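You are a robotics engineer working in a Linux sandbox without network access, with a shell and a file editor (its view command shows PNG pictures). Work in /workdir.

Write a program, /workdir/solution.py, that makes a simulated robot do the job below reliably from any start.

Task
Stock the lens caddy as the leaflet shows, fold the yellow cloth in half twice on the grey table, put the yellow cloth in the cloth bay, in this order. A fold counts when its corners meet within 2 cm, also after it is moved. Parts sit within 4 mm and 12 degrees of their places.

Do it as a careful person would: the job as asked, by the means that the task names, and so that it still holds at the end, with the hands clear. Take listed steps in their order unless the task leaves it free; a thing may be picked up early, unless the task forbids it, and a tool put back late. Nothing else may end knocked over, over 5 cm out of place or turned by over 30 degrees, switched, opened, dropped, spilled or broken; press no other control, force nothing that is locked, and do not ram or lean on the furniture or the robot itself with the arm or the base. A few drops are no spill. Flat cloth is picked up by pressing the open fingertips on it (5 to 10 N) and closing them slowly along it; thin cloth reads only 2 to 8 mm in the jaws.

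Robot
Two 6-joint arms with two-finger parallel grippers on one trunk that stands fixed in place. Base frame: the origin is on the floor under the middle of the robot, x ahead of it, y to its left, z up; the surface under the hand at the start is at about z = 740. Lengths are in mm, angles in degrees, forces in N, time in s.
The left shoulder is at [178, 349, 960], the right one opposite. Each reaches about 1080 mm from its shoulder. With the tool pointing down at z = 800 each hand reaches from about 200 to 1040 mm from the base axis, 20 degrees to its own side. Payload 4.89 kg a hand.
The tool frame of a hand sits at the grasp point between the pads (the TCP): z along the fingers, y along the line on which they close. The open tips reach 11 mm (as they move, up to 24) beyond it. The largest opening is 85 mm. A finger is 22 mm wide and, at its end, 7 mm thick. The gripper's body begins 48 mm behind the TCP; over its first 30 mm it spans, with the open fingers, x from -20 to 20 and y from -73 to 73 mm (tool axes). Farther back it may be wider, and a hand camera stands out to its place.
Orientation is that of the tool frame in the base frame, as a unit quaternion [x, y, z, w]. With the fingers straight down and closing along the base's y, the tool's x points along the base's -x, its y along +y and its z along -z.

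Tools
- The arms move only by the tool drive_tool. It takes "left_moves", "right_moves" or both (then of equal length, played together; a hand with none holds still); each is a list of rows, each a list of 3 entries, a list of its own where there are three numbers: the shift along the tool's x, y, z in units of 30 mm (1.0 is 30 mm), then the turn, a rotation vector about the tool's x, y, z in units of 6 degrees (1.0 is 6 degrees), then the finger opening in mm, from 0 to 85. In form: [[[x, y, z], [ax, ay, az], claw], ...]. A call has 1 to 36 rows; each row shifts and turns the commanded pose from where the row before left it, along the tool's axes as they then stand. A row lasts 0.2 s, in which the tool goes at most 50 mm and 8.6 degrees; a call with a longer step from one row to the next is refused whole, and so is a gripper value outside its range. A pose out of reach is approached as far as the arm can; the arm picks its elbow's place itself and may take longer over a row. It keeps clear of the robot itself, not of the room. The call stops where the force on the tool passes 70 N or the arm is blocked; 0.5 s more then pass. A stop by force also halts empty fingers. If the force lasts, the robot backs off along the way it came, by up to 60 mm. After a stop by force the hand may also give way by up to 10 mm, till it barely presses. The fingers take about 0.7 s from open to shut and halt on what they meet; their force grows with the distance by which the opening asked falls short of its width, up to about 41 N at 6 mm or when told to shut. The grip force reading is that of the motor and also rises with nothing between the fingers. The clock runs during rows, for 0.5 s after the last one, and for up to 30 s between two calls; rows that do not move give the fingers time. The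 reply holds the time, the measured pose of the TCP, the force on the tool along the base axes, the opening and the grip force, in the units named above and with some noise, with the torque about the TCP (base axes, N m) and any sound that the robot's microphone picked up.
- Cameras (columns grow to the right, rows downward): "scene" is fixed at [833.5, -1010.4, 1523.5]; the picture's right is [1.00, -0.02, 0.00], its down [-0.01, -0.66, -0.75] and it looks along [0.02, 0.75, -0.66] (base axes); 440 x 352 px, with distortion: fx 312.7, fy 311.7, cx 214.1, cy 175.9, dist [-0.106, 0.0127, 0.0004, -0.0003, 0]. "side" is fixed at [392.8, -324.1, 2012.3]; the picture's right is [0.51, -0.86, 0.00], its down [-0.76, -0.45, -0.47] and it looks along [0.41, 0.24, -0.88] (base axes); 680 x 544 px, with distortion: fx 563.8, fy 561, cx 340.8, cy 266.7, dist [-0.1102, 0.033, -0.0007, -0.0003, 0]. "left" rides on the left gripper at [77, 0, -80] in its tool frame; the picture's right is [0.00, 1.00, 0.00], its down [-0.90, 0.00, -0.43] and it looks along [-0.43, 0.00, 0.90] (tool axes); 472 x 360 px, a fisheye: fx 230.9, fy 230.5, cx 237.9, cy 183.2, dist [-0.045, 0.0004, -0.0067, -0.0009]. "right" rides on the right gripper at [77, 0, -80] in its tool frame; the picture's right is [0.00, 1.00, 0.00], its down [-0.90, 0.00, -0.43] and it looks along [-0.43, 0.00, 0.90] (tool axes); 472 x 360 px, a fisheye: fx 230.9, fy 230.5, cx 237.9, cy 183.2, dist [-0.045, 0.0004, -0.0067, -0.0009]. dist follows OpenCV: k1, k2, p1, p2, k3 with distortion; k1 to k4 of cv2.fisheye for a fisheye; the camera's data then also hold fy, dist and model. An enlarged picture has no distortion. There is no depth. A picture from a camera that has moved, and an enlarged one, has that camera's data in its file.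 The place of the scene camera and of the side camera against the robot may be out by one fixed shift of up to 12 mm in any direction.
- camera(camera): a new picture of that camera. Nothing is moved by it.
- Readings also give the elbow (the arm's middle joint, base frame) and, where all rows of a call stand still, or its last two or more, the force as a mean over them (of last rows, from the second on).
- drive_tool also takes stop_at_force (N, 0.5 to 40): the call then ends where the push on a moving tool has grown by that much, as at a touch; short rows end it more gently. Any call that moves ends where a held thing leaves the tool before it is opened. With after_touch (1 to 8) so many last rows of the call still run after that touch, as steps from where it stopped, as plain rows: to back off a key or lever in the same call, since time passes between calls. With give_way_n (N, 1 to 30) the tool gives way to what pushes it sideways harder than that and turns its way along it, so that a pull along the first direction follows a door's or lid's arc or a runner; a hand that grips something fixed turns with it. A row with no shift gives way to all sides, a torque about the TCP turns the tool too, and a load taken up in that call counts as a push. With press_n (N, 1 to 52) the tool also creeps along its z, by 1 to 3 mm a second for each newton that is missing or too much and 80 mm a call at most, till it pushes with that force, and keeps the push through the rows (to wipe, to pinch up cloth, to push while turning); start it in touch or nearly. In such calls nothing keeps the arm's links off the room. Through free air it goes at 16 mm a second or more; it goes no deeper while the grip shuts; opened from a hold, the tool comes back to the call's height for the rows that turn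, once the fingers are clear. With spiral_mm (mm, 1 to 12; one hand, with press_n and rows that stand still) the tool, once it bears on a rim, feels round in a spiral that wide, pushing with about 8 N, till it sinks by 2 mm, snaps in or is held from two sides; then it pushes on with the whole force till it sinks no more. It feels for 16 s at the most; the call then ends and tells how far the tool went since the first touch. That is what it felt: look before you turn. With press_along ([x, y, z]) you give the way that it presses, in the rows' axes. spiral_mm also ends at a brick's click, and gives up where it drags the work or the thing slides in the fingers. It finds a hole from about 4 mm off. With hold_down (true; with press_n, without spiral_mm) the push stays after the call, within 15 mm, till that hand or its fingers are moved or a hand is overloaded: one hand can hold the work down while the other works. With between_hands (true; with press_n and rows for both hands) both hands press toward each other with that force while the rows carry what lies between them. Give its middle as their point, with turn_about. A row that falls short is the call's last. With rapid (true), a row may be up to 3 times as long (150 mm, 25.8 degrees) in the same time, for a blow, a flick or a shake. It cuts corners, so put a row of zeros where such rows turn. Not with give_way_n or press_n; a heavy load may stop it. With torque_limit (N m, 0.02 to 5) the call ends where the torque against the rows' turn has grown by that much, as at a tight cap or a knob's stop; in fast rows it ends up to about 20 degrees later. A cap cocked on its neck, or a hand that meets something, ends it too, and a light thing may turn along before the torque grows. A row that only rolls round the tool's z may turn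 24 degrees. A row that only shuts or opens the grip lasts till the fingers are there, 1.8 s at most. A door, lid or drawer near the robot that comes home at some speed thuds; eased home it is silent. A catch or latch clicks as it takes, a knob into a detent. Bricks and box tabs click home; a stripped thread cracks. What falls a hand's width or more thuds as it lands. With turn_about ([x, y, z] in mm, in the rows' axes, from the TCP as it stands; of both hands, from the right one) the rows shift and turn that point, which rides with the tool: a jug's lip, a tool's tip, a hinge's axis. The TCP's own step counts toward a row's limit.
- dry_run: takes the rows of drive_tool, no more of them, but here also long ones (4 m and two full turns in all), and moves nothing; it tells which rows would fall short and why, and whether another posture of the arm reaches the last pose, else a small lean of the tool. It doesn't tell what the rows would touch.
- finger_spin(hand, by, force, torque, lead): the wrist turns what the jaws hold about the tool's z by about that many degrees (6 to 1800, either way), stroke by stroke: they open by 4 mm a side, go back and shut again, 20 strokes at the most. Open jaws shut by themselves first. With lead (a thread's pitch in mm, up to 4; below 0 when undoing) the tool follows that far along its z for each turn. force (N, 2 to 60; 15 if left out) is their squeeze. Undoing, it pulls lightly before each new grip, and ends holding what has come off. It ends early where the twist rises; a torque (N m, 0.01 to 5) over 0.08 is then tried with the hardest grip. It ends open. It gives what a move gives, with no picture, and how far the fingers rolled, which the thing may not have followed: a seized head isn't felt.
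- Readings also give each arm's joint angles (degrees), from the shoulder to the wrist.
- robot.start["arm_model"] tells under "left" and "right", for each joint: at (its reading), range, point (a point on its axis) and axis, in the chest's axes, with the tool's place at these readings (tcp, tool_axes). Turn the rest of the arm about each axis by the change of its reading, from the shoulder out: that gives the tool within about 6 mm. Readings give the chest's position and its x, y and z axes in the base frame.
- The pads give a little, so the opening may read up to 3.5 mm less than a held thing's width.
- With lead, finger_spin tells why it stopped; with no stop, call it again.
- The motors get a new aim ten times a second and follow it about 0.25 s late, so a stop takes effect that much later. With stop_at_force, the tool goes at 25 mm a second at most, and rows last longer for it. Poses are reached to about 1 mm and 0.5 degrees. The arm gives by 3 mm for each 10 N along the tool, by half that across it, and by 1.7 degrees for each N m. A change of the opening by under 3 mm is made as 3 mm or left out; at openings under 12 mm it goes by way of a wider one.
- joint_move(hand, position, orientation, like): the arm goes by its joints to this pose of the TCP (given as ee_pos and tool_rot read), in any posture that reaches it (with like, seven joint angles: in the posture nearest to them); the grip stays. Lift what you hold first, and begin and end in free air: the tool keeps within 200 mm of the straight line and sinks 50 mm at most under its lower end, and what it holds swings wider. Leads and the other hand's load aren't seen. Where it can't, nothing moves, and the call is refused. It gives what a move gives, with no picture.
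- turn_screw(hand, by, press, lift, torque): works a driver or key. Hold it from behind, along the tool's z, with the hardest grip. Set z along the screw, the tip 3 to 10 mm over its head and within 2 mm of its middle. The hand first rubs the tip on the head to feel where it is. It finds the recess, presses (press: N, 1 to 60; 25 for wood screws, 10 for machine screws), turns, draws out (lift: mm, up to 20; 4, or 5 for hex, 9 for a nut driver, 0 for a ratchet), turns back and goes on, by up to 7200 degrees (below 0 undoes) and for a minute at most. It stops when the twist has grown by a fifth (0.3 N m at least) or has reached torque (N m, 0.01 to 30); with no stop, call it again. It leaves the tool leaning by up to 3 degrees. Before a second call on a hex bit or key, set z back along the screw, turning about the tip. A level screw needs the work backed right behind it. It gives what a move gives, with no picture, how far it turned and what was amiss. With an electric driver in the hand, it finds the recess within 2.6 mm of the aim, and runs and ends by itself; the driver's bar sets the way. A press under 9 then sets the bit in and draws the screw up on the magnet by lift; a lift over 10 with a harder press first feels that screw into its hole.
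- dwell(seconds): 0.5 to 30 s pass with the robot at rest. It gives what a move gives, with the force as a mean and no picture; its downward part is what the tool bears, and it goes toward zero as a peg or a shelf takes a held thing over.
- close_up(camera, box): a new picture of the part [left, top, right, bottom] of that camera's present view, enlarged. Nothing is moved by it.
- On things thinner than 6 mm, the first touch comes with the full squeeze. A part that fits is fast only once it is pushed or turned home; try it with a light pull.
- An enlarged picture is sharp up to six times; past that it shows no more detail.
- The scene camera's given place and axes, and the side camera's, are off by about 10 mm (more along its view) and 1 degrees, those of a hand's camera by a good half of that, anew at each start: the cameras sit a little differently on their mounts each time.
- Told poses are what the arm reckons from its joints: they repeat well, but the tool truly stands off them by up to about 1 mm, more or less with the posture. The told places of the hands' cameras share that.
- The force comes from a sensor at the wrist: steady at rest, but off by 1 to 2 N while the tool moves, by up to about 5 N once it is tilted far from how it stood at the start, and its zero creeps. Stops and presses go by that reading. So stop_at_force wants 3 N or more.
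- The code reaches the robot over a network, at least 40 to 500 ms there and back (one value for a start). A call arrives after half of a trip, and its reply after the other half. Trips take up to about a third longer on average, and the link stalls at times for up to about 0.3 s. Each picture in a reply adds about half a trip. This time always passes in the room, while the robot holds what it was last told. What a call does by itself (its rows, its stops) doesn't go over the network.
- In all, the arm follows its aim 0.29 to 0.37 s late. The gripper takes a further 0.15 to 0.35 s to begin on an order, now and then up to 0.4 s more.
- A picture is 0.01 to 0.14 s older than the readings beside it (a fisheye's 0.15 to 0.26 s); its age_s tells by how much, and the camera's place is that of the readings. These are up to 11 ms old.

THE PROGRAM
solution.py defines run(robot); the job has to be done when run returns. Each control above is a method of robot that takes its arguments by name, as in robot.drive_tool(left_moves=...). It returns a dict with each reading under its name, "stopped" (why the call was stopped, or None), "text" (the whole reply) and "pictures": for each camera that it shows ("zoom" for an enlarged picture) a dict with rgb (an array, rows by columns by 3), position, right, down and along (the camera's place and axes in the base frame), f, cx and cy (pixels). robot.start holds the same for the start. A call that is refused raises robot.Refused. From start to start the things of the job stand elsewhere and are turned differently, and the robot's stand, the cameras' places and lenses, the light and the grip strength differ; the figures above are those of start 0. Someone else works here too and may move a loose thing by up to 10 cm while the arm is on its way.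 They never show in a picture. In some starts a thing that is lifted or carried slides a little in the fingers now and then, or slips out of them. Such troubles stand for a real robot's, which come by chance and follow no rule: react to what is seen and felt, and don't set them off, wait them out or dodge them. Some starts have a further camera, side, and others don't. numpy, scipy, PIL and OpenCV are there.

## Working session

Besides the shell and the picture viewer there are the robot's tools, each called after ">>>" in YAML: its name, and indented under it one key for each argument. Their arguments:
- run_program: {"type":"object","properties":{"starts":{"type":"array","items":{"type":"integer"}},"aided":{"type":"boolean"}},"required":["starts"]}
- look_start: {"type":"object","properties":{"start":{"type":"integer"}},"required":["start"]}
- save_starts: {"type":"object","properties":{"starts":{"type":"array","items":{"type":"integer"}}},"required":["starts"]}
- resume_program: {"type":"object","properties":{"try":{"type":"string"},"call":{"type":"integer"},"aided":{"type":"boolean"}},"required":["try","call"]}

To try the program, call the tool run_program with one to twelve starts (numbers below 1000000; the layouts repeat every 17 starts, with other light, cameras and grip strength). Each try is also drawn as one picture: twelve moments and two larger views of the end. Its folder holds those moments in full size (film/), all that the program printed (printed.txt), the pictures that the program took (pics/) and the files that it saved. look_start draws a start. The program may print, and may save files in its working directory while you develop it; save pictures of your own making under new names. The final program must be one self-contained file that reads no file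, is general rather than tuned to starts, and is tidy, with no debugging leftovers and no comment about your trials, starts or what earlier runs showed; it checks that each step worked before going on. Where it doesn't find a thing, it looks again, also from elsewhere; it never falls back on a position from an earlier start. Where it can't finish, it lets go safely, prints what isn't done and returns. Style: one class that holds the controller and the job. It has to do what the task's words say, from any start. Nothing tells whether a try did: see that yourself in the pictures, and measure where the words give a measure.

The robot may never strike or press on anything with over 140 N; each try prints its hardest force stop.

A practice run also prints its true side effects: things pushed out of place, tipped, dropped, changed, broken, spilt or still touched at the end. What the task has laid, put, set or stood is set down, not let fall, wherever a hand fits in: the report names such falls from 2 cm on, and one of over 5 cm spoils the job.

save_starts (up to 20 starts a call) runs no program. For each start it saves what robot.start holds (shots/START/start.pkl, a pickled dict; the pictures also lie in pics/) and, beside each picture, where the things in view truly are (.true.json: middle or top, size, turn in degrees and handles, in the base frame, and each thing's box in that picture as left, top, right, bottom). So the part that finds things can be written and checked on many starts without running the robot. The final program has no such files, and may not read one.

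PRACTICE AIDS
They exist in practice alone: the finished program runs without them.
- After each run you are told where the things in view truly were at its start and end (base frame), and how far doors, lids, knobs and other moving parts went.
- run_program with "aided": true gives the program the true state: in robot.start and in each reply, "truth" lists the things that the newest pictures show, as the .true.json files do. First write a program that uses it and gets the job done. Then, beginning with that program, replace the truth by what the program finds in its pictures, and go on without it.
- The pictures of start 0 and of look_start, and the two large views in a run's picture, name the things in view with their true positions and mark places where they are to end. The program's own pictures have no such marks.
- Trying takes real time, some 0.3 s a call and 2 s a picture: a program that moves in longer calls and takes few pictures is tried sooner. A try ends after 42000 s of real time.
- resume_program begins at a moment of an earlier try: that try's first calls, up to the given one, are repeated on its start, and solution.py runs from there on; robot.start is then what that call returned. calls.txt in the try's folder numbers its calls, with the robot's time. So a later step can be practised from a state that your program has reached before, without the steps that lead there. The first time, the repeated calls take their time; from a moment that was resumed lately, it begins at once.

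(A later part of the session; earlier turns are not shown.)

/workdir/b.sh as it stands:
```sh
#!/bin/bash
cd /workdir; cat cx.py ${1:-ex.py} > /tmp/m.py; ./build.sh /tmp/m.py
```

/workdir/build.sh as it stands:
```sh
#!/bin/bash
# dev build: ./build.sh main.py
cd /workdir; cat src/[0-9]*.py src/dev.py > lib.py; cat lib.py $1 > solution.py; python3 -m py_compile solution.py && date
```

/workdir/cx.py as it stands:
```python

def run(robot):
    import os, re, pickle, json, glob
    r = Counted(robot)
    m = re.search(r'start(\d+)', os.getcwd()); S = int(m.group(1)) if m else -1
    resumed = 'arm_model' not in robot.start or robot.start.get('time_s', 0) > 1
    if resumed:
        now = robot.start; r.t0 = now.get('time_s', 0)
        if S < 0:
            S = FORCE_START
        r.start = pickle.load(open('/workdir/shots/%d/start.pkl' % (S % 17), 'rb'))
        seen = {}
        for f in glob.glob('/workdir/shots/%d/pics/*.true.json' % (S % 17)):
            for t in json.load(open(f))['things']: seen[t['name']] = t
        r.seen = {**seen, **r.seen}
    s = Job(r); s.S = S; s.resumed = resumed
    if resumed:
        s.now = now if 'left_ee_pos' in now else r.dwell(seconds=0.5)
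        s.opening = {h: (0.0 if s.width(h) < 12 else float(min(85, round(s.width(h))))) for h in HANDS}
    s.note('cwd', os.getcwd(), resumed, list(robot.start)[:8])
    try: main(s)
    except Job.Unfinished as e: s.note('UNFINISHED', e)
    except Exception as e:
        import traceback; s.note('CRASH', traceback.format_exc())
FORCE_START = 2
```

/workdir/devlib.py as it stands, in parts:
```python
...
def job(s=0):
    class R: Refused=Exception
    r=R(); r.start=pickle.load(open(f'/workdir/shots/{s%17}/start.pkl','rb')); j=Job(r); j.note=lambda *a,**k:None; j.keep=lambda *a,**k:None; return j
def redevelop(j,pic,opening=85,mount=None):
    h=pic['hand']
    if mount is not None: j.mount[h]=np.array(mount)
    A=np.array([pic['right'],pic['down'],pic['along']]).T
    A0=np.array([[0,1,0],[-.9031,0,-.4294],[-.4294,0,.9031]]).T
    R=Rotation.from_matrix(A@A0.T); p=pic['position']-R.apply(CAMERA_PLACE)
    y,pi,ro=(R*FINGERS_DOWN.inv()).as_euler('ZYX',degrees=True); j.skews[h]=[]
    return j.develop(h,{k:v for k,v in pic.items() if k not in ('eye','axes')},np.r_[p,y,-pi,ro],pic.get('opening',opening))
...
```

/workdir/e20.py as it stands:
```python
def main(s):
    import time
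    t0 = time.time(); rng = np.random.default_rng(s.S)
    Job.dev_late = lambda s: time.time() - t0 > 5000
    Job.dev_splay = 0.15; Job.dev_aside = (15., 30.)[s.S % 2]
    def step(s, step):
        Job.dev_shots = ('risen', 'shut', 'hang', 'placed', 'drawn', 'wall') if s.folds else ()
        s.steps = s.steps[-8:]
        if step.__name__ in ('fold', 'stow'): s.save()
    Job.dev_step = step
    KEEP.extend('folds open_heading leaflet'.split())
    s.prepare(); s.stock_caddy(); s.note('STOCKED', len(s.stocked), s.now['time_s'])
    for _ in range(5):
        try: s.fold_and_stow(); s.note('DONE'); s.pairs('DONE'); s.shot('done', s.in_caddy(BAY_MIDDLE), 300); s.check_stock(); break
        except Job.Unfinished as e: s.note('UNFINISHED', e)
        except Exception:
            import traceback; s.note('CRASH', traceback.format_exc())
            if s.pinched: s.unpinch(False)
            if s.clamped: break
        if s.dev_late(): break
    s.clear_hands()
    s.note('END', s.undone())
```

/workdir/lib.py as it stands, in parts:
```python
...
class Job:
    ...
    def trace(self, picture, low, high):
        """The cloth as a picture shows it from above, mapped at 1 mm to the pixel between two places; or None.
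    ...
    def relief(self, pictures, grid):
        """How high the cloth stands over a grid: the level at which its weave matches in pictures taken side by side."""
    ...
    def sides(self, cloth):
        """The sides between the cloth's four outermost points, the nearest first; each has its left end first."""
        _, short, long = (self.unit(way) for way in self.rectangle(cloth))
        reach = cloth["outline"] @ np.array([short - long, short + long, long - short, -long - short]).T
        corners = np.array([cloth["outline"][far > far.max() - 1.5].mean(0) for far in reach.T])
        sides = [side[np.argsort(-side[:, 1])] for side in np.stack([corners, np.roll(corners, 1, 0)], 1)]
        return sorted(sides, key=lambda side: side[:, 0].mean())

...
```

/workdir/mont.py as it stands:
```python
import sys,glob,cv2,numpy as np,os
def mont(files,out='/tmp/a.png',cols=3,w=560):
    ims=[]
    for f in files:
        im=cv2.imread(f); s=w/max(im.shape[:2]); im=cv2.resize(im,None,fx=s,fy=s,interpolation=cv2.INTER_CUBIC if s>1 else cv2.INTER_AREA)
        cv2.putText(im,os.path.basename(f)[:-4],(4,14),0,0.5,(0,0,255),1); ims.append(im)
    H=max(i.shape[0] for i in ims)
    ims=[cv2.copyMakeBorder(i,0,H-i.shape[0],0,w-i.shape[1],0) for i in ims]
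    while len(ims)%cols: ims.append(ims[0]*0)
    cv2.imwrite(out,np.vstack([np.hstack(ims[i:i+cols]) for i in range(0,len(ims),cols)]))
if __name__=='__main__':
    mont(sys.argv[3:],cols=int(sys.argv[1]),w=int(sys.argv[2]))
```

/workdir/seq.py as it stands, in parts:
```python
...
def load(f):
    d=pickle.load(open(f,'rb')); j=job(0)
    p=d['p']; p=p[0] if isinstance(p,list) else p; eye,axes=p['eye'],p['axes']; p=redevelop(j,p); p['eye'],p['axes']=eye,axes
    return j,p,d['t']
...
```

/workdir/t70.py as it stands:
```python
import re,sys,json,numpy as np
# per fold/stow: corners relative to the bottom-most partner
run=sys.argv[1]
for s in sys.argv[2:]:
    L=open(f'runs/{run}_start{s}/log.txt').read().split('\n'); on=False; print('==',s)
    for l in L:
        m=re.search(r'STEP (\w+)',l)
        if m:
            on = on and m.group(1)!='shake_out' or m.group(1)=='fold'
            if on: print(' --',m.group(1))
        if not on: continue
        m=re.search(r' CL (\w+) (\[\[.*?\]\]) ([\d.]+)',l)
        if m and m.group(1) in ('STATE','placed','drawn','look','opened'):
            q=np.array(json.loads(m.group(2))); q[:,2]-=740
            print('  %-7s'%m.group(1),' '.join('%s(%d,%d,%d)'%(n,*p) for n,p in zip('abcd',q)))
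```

View /tmp/a.png

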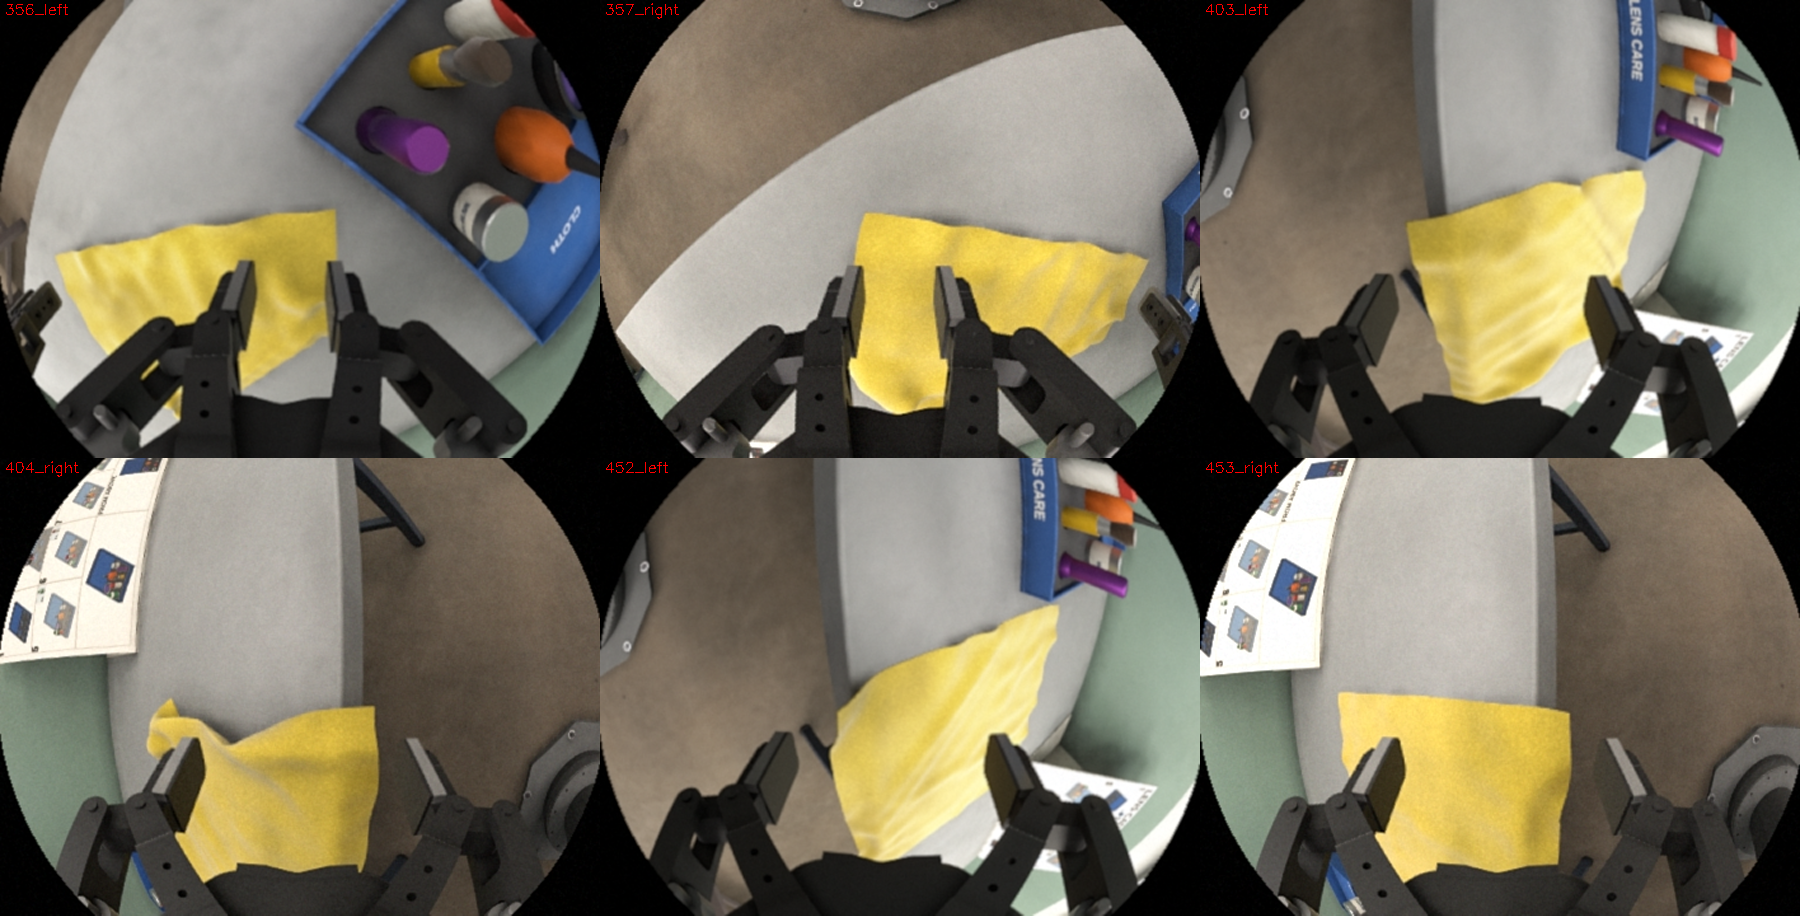

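```bash
cd /workdir && cat devlib.py | head -50; cat t71.py | head -30; python3 t70.py 046 60 62 63 64 65 66 70 71 | grep -vE "look|opened" | cut -c1-110 | awk '/STATE|==|--/' | head -90
```

```text
import pickle,glob,sys
from lib import *
np.set_printoptions(precision=2,suppress=True,linewidth=200)
def job(s=0):
    class R: Refused=Exception
    r=R(); r.start=pickle.load(open(f'/workdir/shots/{s%17}/start.pkl','rb')); j=Job(r); j.note=lambda *a,**k:None; j.keep=lambda *a,**k:None; return j
def redevelop(j,pic,opening=85,mount=None):
    h=pic['hand']
    if mount is not None: j.mount[h]=np.array(mount)
    A=np.array([pic['right'],pic['down'],pic['along']]).T
    A0=np.array([[0,1,0],[-.9031,0,-.4294],[-.4294,0,.9031]]).T
    R=Rotation.from_matrix(A@A0.T); p=pic['position']-R.apply(CAMERA_PLACE)
    y,pi,ro=(R*FINGERS_DOWN.inv()).as_euler('ZYX',degrees=True); j.skews[h]=[]
    return j.develop(h,{k:v for k,v in pic.items() if k not in ('eye','axes')},np.r_[p,y,-pi,ro],pic.get('opening',opening))
def draw(j,pic,shape,body,k=1):
    im=cv2.resize(pic['rgb'],None,fx=k,fy=k,interpolation=cv2.INTER_CUBIC); pts,_,_=shape(pic,body)
    for u in (j.project(pic,body[0]+body[1].apply(pts))+.5)*k-.5: cv2.circle(im,(int(u[0]*16),int(u[1]*16)),14,(255,0,255),-1,cv2.LINE_AA,4)
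    return im
def grid(ims,cols,out='/tmp/a.png'):
    ims=list(ims); H=max(i.shape[0] for i in ims); W=max(i.shape[1] for i in ims)
    ims=[cv2.copyMakeBorder(np.ascontiguousarray(i),0,H-i.shape[0],0,W-i.shape[1],0) for i in ims]
    while len(ims)%cols: ims.append(ims[0]*0)
    cv2.imwrite(out,np.vstack([np.hstack(ims[i:i+cols]) for i in range(0,len(ims),cols)])[...,::-1])
from devlib import *
import cv2,glob,sys
ims=[]
for s in sys.argv[2:]:
    s,_,i=s.partition(':'); f=sorted(glob.glob(f'runs/{sys.argv[1]}_start{s}/k*_cloth.pkl'))[int(i or -1)]
    d=pickle.load(open(f,'rb')); p=d['p'][0]; im=np.ascontiguousarray(p['rgb'][...,::-1])
    for n,q in zip('abcd',d['t']['own_corners']):
        u=Job.project(p,np.array(q,float)); cv2.circle(im,(int(u[0]),int(u[1])),3,(255,0,0),1); cv2.putText(im,n,(int(u[0])+4,int(u[1])),0,.4,(0,0,255),1)
    cv2.imwrite(f'/tmp/x{s}_{i}.jpg',im); ims.append(f'/tmp/x{s}_{i}.jpg')
from mont import mont; mont(ims,cols=4,w=450)
== 60
 -- fold
  STATE   a(705,-74,1) b(706,-320,2) c(451,-325,6) d(455,-78,15)
 -- offer
  STATE   a(686,-90,1) b(689,-336,2) c(433,-343,0) d(437,-95,13)
 -- fold
  STATE   a(495,-98,1) b(501,-345,1) c(501,-345,7) d(496,-101,13)
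 -- offer
  STATE   a(435,-223,-10) b(681,-234,1) c(681,-233,7) d(434,-223,4)
 -- fold
  STATE   a(487,-229,4) b(492,-230,2) c(492,-229,1) d(489,-227,13)
 -- offer
  STATE   a(433,-229,-1) b(438,-230,-2) c(438,-229,-4) d(434,-228,9)
 -- stow
  STATE   a(741,102,7) b(743,98,5) c(744,97,5) d(744,99,22)
== 62
 -- fold
  STATE   a(536,-96,4) b(544,-341,1) c(540,-344,1) d(533,-103,10)
 -- offer
  STATE   a(483,-261,1) b(729,-264,1) c(733,-266,1) d(490,-265,8)
 -- fold
== 63
 -- fold
  STATE   a(579,-157,2) b(580,-154,8) c(581,-404,2) d(579,-400,1)
 -- offer
  STATE   a(537,-341,-6) b(531,-338,5) c(783,-350,2) d(779,-351,1)
 -- fold
  STATE   a(602,-346,3) b(602,-346,14) c(599,-347,1) d(598,-342,3)
 -- offer
  STATE   a(534,-345,-2) b(533,-345,10) c(534,-346,-8) d(531,-340,-4)
 -- stow
  STATE   a(750,-314,40) b(760,-316,43) c(747,-314,35) d(749,-309,39)
== 64
 -- fold
  STATE   a(588,105,1) b(590,105,3) c(596,-141,3) d(609,-144,1)
 -- offer
  STATE   a(535,-80,-7) b(533,-78,-3) c(776,-98,3) d(780,-85,1)
 -- fold
  STATE   a(593,-107,2) b(593,-105,4) c(592,-105,1) d(590,-89,3)
 -- offer
  STATE   a(533,-106,-2) b(533,-105,2) c(535,-104,-9) d(531,-88,-3)
 -- stow
  STATE   a(988,169,6) b(987,170,10) c(987,168,5) d(972,165,8)
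== 65
 -- fold
  STATE   a(575,34,1) b(576,31,2) c(588,-216,2) d(598,-215,1)
 -- offer
  STATE   a(533,-142,-7) b(536,-140,-3) c(780,-154,2) d(780,-144,1)
 -- fold
  STATE   a(593,-167,1) b(594,-164,5) c(593,-161,1) d(591,-150,2)
 -- offer
  STATE   a(532,-168,-1) b(533,-165,4) c(534,-161,-6) d(532,-150,-1)
 -- stow
  STATE   a(813,222,6) b(814,219,10) c(821,221,5) d(830,220,6)
== 66
 -- fold
  STATE   a(588,-142,1) b(590,-139,3) c(605,-387,3) d(606,-386,3)
 -- offer
  STATE   a(537,-320,-11) b(532,-316,-6) c(780,-335,3) d(779,-335,3)
 -- fold
  STATE   a(805,-319,9) b(815,-316,3) c(563,-338,1) d(559,-328,12)
== 70
 -- fold
  STATE   a(544,29,1) b(544,29,2) c(541,-221,3) d(541,-219,1)
 -- offer
  STATE   a(734,-26,1) b(734,-26,2) c(483,-39,0) d(490,-40,-11)
 -- fold
  STATE   a(541,-26,2) b(544,-21,1) c(545,-19,4) d(546,-18,1)
 -- offer
  STATE   a(482,-26,-5) b(487,-20,-9) c(484,-18,0) d(486,-18,-5)
 -- stow
  STATE   a(832,97,5) b(835,271,2) c(819,99,10) d(821,98,5)
== 71
 -- fold
  STATE   a(587,-225,4) b(591,21,1) c(590,22,4) d(586,-227,9)
 -- offer
  STATE   a(537,-38,0) b(783,-27,1) c(785,-28,4) d(534,-37,4)
 -- fold
  STATE   a(595,-24,11) b(588,-29,2) c(592,-21,3) d(593,-25,14)
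 -- offer
  STATE   a(534,-24,6) b(530,-30,-6) c(535,-22,-9) d(533,-25,10)
 -- stow
  STATE   a(778,201,13) b(768,193,8) c(775,201,6) d(779,201,17)
```

```bash
cd /workdir && for s in 61 62 64 65 66; do echo == $s; grep -E "STEP fold|free corners|CL (hang|look|placed|opened|drawn|shut)| fold [0-9]|GIVE" runs/046_start$s/log.txt | grep -v "CL hang" | cut -c20-200 | sed 's/ sides.*//' | head -24; done
```

```text
== 61
CL opened [[670, 88, 767], [684, 57, 741], [662, 8, 741], [603, 45, 764]] 774.00 0.20
CL opened [[890, -36, 755], [783, -93, 741], [643, -70, 743], [741, -142, 769]] 773.00 0.34
CL opened [[750, -440, 773], [615, -288, 741], [753, -161, 741], [587, -290, 758]] 773.00 0.36
CL opened [[614, -181, 741], [656, -27, 745], [600, -222, 741], [619, -310, 741]] 779.00 0.41
CL opened [[634, -106, 741], [729, 35, 752], [574, -148, 748], [722, -301, 744]] 762.00 0.54
CL opened [[796, 47, 741], [553, 61, 744], [542, -187, 741], [780, -204, 741]] 754.00 0.93
STEP fold 8 0.98
fold 4.00 [[-16.9,63.0],[-14.4,-181.4]] [-90.0,-0.0,42.0] [90.0,-0.0,-38.0]
CL shut [[729, 59, 741], [486, 62, 759], [485, -181, 761], [724, -191, 742]] 761.00 0.94
CL look [[555, 62, 743], [697, 62, 874], [698, -181, 878], [557, -190, 741]] 878.00 0.60
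free corners 0 blunt [4.0,3.0] shifts [[14.2,-3.2],[19.9,-7.6]] err [[-0.2,2.2,3.0]] [[-1.5,-1.0,1.0]]
CL placed [[555, 62, 743], [697, 62, 874], [698, -181, 878], [557, -190, 741]] 878.00 0.60
GIVE UP 1.60 1.60
CL opened [[502, 69, 743], [749, 63, 758], [750, -183, 755], [501, -187, 740]] 759.00 0.97
CL drawn [[502, 69, 743], [755, 64, 741], [753, -185, 743], [501, -187, 740]] 747.00 0.98
CL opened [[523, 45, 743], [771, 46, 741], [762, -204, 741], [533, -210, 741]] 752.00 0.94
== 62
CL opened [[704, -141, 744], [596, -318, 742], [754, -459, 752], [595, -307, 741]] 757.00 0.38
CL opened [[695, -142, 747], [592, -323, 741], [734, -473, 746], [589, -317, 741]] 759.00 0.40
CL opened [[535, -80, 753], [523, -309, 742], [674, -385, 741], [510, -308, 741]] 767.00 0.46
CL opened [[716, -33, 783], [526, -94, 742], [519, -293, 742], [528, -75, 741]] 783.00 0.46
CL opened [[727, -191, 743], [648, -167, 742], [545, -164, 741], [774, -124, 741]] 765.00 0.41
CL opened [[671, 184, 742], [635, 30, 741], [610, -107, 750], [563, 72, 741]] 765.00 0.40
CL opened [[691, -133, 742], [594, -277, 741], [734, -432, 740], [585, -248, 744]] 758.00 0.45
CL opened [[769, -82, 744], [746, -305, 741], [513, -314, 757], [528, -64, 743]] 763.00 0.82
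STEP fold 9 0.91
fold 8.33 [[-13.9,-93.7],[-18.7,-332.4]] [-90.0,-0.0,42.0] [83.8,-7.9,-38.4]
CL shut [[726, -83, 746], [728, -317, 741], [484, -334, 763], [485, -97, 759]] 763.00 0.88
CL look [[537, -96, 744], [544, -341, 741], [699, -335, 880], [698, -98, 874]] 880.00 0.63
free corners 0 blunt [7.0,1.0] shifts [[-0.9,-4.3],[2.7,-6.6]] err [[-0.0,2.0,4.0]] [[-1.4,-2.0,1.0]]
CL look [[536, -96, 745], [544, -341, 741], [568, -338, 810], [556, -103, 805]] 810.00 0.48
free corners 0 blunt [8.0,1.0] shifts [[1.0,-0.3],[0.1,0.1]] err [[-2.0,2.3,5.0]] [[-1.5,-2.1,1.0]]
CL placed [[536, -96, 745], [544, -341, 741], [549, -340, 769], [540, -103, 766]] 769.00 0.48
CL opened [[536, -96, 745], [544, -341, 741], [550, -340, 770], [544, -104, 769]] 771.00 0.48
CL drawn [[536, -96, 744], [544, -341, 741], [540, -344, 741], [533, -103, 750]] 755.00 0.48
STEP fold 9 0.51
fold 12.67 [[-15.4,-142.2],[-18.4,-259.9]] [-96.7,7.4,42.4] [96.2,7.9,-38.4]
CL shut [[488, -258, 760], [728, -263, 741], [732, -265, 741], [491, -262, 757]] 760.00 0.48
CL look [[699, -256, 873], [539, -264, 747], [532, -266, 744], [701, -261, 868]] 873.00 0.35
free corners 1 blunt [6.0,1.0] shifts [[-9.8,0.8],[-9.6,-4.3]] err [[9.4,-122.6,7.0],[2.4,-124.6,4.0]] [[-0.8,-1.8,4.0],[6.2,0.2,7.0]]
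CL look [[559, -259, 806], [541, -264, 747], [534, -266, 743], [562, -264, 803]] 807.00 0.26
== 64
CL opened [[826, 30, 767], [632, -14, 741], [684, -259, 741], [774, -128, 741]] 775.00 0.61
CL opened [[797, 73, 741], [601, 98, 741], [604, -155, 742], [846, -131, 742]] 764.00 0.88
STEP fold 4 0.90
fold 0.00 [[-16.4,101.5],[-17.8,-144.5]] [-90.0,-0.0,42.0] [90.0,-0.0,-42.0]
CL shut [[725, 78, 741], [534, 101, 758], [536, -143, 759], [778, -125, 742]] 764.00 0.87
CL look [[593, 104, 741], [747, 100, 875], [748, -143, 875], [599, -141, 741]] 875.00 0.64
free corners 0 blunt [8.0,8.0] shifts [[5.1,0.9],[9.2,5.2]] err [[-1.7,1.6,1.0]] [[-1.1,-1.7,1.0]]
CL look [[591, 105, 741], [616, 104, 806], [624, -140, 805], [603, -140, 741]] 806.00 0.47
free corners 0 blunt [6.0,7.0] shifts [[-2.6,1.1],[2.9,-0.4]] err [[-1.1,1.5,1.0]] [[-0.0,-0.3,1.0]]
CL placed [[588, 104, 741], [595, 102, 765], [609, -139, 765], [610, -144, 741]] 766.00 0.49
CL opened [[589, 105, 741], [596, 101, 767], [610, -138, 769], [610, -144, 741]] 769.00 0.48
CL drawn [[588, 105, 741], [590, 105, 743], [596, -141, 743], [609, -144, 741]] 756.00 0.49
STEP fold 6 0.52
fold 8.67 [[-17.3,37.7],[-17.0,-78.5]] [-96.7,7.4,42.4] [96.7,7.4,-42.4]
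CL shut [[536, -79, 759], [534, -76, 763], [775, -97, 743], [778, -84, 741]] 763.00 0.49
CL look [[748, -79, 874], [748, -76, 877], [595, -106, 741], [595, -91, 745]] 877.00 0.34
free corners 1 blunt [9.0,7.0] shifts [[-13.4,-23.6],[5.2,-25.9]] err [[17.9,-105.1,5.0],[17.9,-120.1,1.0]] [[-0.5,-1.7,1.0],[-0.5,13.3,5.0]]
CL look [[620, -102, 807], [617, -100, 810], [594, -106, 741], [594, -91, 745]] 811.00 0.26
free corners 1 blunt [4.0,6.0] shifts [[8.6,2.4],[-0.9,-0.9]] err [[8.3,-107.5,5.0],[31.3,-116.5,70.0]] [[-0.6,-0.8,1.0],[-0.6,14.2,5.0]]
CL placed [[601, -105, 767], [599, -102, 770], [592, -105, 741], [590, -89, 744]] 770.00 0.26
CL opened [[604, -104, 767], [602, -102, 770], [592, -105, 741], [591, -89, 745]] 770.00 0.26
CL drawn [[593, -107, 742], [593, -105, 744], [592, -105, 741], [590, -89, 743]] 756.00 0.26
CL shut [[537, -107, 756], [540, -106, 760], [535, -103, 754], [539, -88, 760]] 764.00 0.24
CL placed [[988, 178, 764], [986, 181, 769], [986, 174, 761], [970, 179, 767]] 773.00 0.25
== 65
CL opened [[750, 33, 741], [582, -122, 741], [704, -321, 741], [684, -155, 741]] 756.00 0.65
CL opened [[843, 70, 741], [599, 56, 741], [599, -194, 741], [845, -173, 744]] 753.00 0.93
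STEP fold 4 0.98
fold 0.00 [[-14.7,23.1],[-17.6,-221.9]] [-90.0,-0.0,42.0] [90.0,-0.0,-42.0]
CL shut [[781, 37, 741], [536, 22, 759], [536, -222, 759], [782, -206, 745]] 759.00 0.93
CL look [[585, 33, 741], [747, 23, 874], [748, -221, 874], [588, -216, 741]] 874.00 0.65
free corners 0 blunt [2.0,3.0] shifts [[-1.9,7.9],[-1.9,7.1]] err [[-1.7,2.0,1.0]] [[-1.6,-1.2,1.0]]
CL look [[578, 34, 741], [607, 30, 805], [613, -214, 805], [593, -215, 741]] 805.00 0.48
free corners 0 blunt [1.0,3.0] shifts [[-6.7,2.1],[3.1,1.1]] err [[-2.0,0.9,1.0]] [[0.3,-1.3,1.0]]
CL placed [[575, 34, 741], [583, 30, 766], [599, -213, 765], [598, -215, 741]] 766.00 0.49
CL opened [[575, 34, 741], [585, 31, 767], [599, -213, 767], [598, -215, 741]] 767.00 0.49
CL drawn [[575, 34, 741], [576, 31, 742], [588, -216, 742], [598, -215, 741]] 756.00 0.50
STEP fold 6 0.52
fold 8.67 [[-15.4,-17.2],[-16.8,-140.1]] [-96.7,7.4,42.4] [96.7,7.4,-42.4]
CL shut [[536, -141, 761], [536, -139, 762], [778, -151, 742], [779, -142, 741]] 762.00 0.48
CL look [[748, -141, 876], [748, -139, 875], [595, -160, 741], [593, -148, 746]] 876.00 0.34
free corners 1 blunt [12.0,8.0] shifts [[-14.1,-24.4],[5.1,-17.9]] err [[17.8,-106.4,6.0],[19.8,-118.4,1.0]] [[-0.8,-2.0,1.0],[-2.8,10.0,6.0]]
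CL look [[618, -160, 809], [618, -157, 809], [595, -160, 741], [593, -148, 746]] 810.00 0.26
free corners 1 blunt [9.0,6.0] shifts [[10.4,1.1],[-1.1,-0.6]] err [[7.4,-107.5,6.0],[9.4,-119.5,1.0]] [[0.3,-1.4,1.0],[-1.7,10.6,6.0]]
CL placed [[600, -163, 768], [599, -160, 769], [593, -160, 741], [592, -149, 746]] 769.00 0.26
CL opened [[602, -163, 768], [602, -160, 770], [593, -160, 741], [592, -149, 746]] 771.00 0.27
CL drawn [[593, -167, 741], [594, -164, 745], [593, -161, 741], [591, -150, 742]] 755.00 0.27
CL shut [[536, -166, 763], [539, -164, 765], [535, -159, 757], [537, -149, 761]] 765.00 0.25
CL placed [[812, 206, 770], [814, 199, 773], [821, 206, 767], [831, 204, 771]] 773.00 0.24
== 66
CL opened [[793, -122, 741], [660, -217, 743], [812, -399, 741], [678, -243, 743]] 776.00 0.41
CL opened [[795, -127, 741], [669, -217, 743], [810, -392, 741], [673, -253, 741]] 774.00 0.39
CL opened [[791, -139, 741], [667, -211, 743], [815, -412, 741], [675, -243, 743]] 776.00 0.42
CL opened [[577, -157, 740], [590, -356, 742], [839, -336, 741], [815, -167, 749]] 763.00 0.77
CL opened [[806, -155, 741], [633, -137, 741], [616, -388, 741], [770, -377, 742]] 762.00 0.76
STEP fold 8 0.77
fold 0.00 [[-11.5,-141.6],[-16.3,-384.3]] [-90.0,-0.0,42.0] [90.0,0.0,-42.0]
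CL shut [[714, -136, 741], [537, -140, 757], [535, -383, 759], [685, -366, 742]] 762.00 0.75
CL look [[597, -141, 741], [747, -140, 871], [748, -383, 873], [604, -386, 743]] 873.00 0.61
free corners 0 blunt [4.0,3.0] shifts [[13.4,-0.9],[14.1,0.1]] err [[-1.3,1.5,1.0]] [[0.2,-1.8,3.0]]
CL look [[594, -140, 741], [617, -140, 804], [628, -383, 803], [606, -386, 743]] 804.00 0.49
free corners 0 blunt [3.0,3.0] shifts [[-3.9,0.9],[3.1,0.2]] err [[-0.4,1.6,1.0]] [[-0.9,-2.0,3.0]]
CL placed [[587, -143, 741], [595, -141, 763], [612, -383, 763], [606, -385, 744]] 764.00 0.48
CL opened [[588, -142, 741], [596, -141, 765], [611, -383, 766], [606, -385, 744]] 766.00 0.49
CL drawn [[588, -142, 741], [590, -139, 743], [605, -387, 743], [606, -386, 743]] 758.00 0.49
STEP fold 9 0.52
fold 8.67 [[-14.5,-200.1],[-15.5,-316.1]] [-96.7,7.4,42.4] [96.7,7.4,-42.4]
CL shut [[535, -318, 759], [532, -313, 763], [776, -331, 744], [775, -331, 743]] 763.00 0.49
CL look [[746, -319, 874], [746, -315, 878], [600, -340, 741], [597, -331, 753]] 878.00 0.33
free corners 1 blunt [13.0,13.0] shifts [[-8.0,-22.2],[10.8,-20.5]] err [[17.1,-108.7,13.0],[20.1,-117.7,1.0]] [[0.4,-3.4,1.0],[-2.6,5.6,13.0]]
CL placed [[746, -319, 874], [746, -315, 878], [600, -340, 741], [597, -331, 753]] 878.00 0.33
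GIVE UP 2.00 2.00
CL opened [[792, -319, 766], [800, -314, 767], [563, -338, 741], [559, -328, 752]] 767.00 0.49
CL drawn [[805, -319, 749], [815, -316, 743], [563, -338, 741], [559, -328, 752]] 753.00 0.52
```

```bash
cd /workdir && cat > t74.py <<'E'
from devlib import *
j=job(0)
for s in sys.argv[2:]:
    for f in sorted(glob.glob(f'runs/{sys.argv[1]}_start{s}/k*_cloth.pkl')):
        d=pickle.load(open(f,'rb')); q=np.array(d['t']['own_corners'],float)
        dd=np.linalg.norm(q[:,None]-q,axis=-1)
        if not (min(max(dd[0,1],dd[2,3]),max(dd[0,3],dd[1,2]))<30): continue
        ps=[redevelop(j,p) for p in d['p']]
        for p,o in zip(ps,d['p']): p['eye'],p['axes']=o['eye'],o['axes']
        j.ground=lambda p:740.+(4 if q[:,2].min()>743.5 else 0)
        c=j.trace(ps[0],d['low'],d['high']); c['height']=j.relief(ps,c['grid'])
        out=[]
        for k in {tuple(x) for sd in j.sides(c) for x in sd}:
            k=np.array(k); near=np.linalg.norm(q[:,:2]-k,axis=1)<25
            if not near.any(): continue
            r=np.linalg.norm(c['grid'][...,:2]-k,axis=-1); m=(r<18)&(c['depth']>1); m2=(r<30)&(c['depth']>3)
            out.append('%s true %s relief18 %s 30 %s'%(''.join(np.array(list('abcd'))[near]),(q[near,2]-740).round(),np.percentile(c['height'][m],[50,90]).round(1),np.percentile(c['height'][m2],[50,90]).round(1)))
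        print(s,f[-14:-10],*out,sep=' | ')
E
./b.sh e20.py; python3 t74.py 046 60 62 63 64 65 66 70 71
```

```text
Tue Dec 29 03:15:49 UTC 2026
60 | k104 | bc true [1. 7.] relief18 [4.8 7.8] 30 [0.  7.5] | ad true [ 1. 13.] relief18 [ 8.8 10.2] 30 [ 6.8 10. ]
60 | k105 | ad true [-10.   4.] relief18 [3.8 5.3] 30 [3.6 5.7] | bc true [1. 7.] relief18 [3.5 7.8] 30 [ 3.3 10.1]
60 | k129 | abcd true [ 4.  2.  1. 13.] relief18 [8.  9.8] 30 [6.8 9.1]
60 | k130 | abcd true [-1. -2. -4.  9.] relief18 [4.3 5.6] 30 [4.3 5.7]
60 | k144 | abcd true [ 7.  5.  5. 22.] relief18 [ 8.2 11.8] 30 [ 6.3 10.8]
62 | k150 | ad true [ 4. 10.] relief18 [4.6 7.3] 30 [ 5.3 10.1] | bc true [1. 1.] relief18 [4.1 6.5] 30 [6.6 8.7]
62 | k151 | ad true [1. 8.] relief18 [0.6 5.5] 30 [3.5 9.2] | bc true [1. 1.] relief18 [2.9 3.9] 30 [4.  6.3]
63 | k109 | cd true [2. 1.] relief18 [3.2 5.9] 30 [4.8 6.3] | ab true [2. 8.] relief18 [5.5 6.5] 30 [5.2 6.4]
63 | k110 | ab true [-6.  5.] relief18 [1.3 3.3] 30 [1.3 4.5] | cd true [2. 1.] relief18 [0.  2.4] 30 [1.7 3.9]
63 | k134 | abcd true [ 3. 14.  1.  3.] relief18 [8.4 8.8] 30 [8.  8.7]
63 | k135 | abcd true [-2. 10. -8. -4.] relief18 [4.  5.5] 30 [4.4 6.5]
63 | k145 | b true [43.] relief18 [3.4 9.4] 30 [ 2.2 20.4]
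64 | k111 | ab true [1. 3.] relief18 [0.  5.3] 30 [0. 0.] | cd true [3. 1.] relief18 [0. 0.] 30 [0. 0.]
64 | k112 | ab true [-7. -3.] relief18 [0. 0.] 30 [0. 0.] | cd true [3. 1.] relief18 [2.1 5.3] 30 [4.2 6.8]
64 | k137 | abcd true [2. 4. 1. 3.] relief18 [0.  0.5] 30 [0.  4.6]
64 | k138 | abcd true [-2.  2. -9. -3.] relief18 [-1.1  2.2] 30 [1.8 3.7]
64 | k152 | abcd true [ 6. 10.  5.  8.] relief18 [2.4 6.2] 30 [5.8 8. ]
65 | k140 | ab true [1. 2.] relief18 [1.5 5.5] 30 [4.4 7.2] | cd true [2. 1.] relief18 [1.9 4.5] 30 [3.9 7.4]
65 | k141 | ab true [-7. -3.] relief18 [-2.9  0.4] 30 [0.8 5.8] | cd true [2. 1.] relief18 [0.6 3.2] 30 [1.8 4.2]
65 | k166 | abcd true [1. 5. 1. 2.] relief18 [0.9 2.2] 30 [2.2 3.3]
65 | k167 | abcd true [-1.  4. -6. -1.] relief18 [-0.9  1.7] 30 [2.8 4.5]
65 | k181 | abcd true [ 6. 10.  5.  6.] relief18 [2.6 3.9] 30 [3. 4.]
66 | k108 | cd true [3. 3.] relief18 [ 4.4 10.2] 30 [5.5 9.5] | ab true [1. 3.] relief18 [2.9 4.3] 30 [4.  6.4]
66 | k109 | cd true [3. 3.] relief18 [2.6 5.8] 30 [3.1 6.2] | ab true [-11.  -6.] relief18 [0. 0.] 30 [0. 0.]
66 | k129 | cd true [ 1. 12.] relief18 [0. 0.] 30 [0. 0.] | ab true [9. 3.] relief18 [0.5 3.7] 30 [0.6 3. ]
66 | k130 | ab true [7. 3.] relief18 [2.5 6.1] 30 [1.8 4.3] | cd true [1. 8.] relief18 [5.7 8.6] 30 [ 5.5 13.9]
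70 | k109 | ab true [1. 2.] relief18 [0.1 3.5] 30 [2.2 3.9] | cd true [3. 1.] relief18 [1.8 2.7] 30 [2.6 3.6]
70 | k110 | cd true [  0. -11.] relief18 [0.7 2.8] 30 [2.5 3.9] | ab true [1. 2.] relief18 [0.8 2.5] 30 [2.2 4. ]
70 | k134 | abcd true [2. 1. 4. 1.] relief18 [3.3 4.6] 30 [4.4 6.6]
70 | k135 | abcd true [-5. -9.  0. -5.] relief18 [1.8 4.1] 30 [4.3 4.9]
71 | k112 | bc true [1. 4.] relief18 [4.3 5.4] 30 [3.7 5.4] | ad true [4. 9.] relief18 [7.1 9.2] 30 [6.7 9.5]
71 | k113 | ad true [0. 4.] relief18 [2.  5.1] 30 [2.4 6.9] | bc true [1. 4.] relief18 [2.7 3.5] 30 [2.7 3.8]
71 | k137 | abcd true [11.  2.  3. 14.] relief18 [ 7.9 10.1] 30 [7.5 9.9]
71 | k138 | abcd true [ 6. -6. -9. 10.] relief18 [0. 0.] 30 [0. 0.]
71 | k152 | abcd true [13.  8.  6. 17.] relief18 [7.4 9.6] 30 [7.1 9. ]
```

```bash
cd /workdir && python3 mont.py 4 470 $(for s in 60 64 65 71; do ls runs/046_start$s/n*_placed_{left,right}.jpg | sort | head -2; done) $(ls runs/046_start64/n*_free.jpg | head -4)
```

```text
(no output)
```

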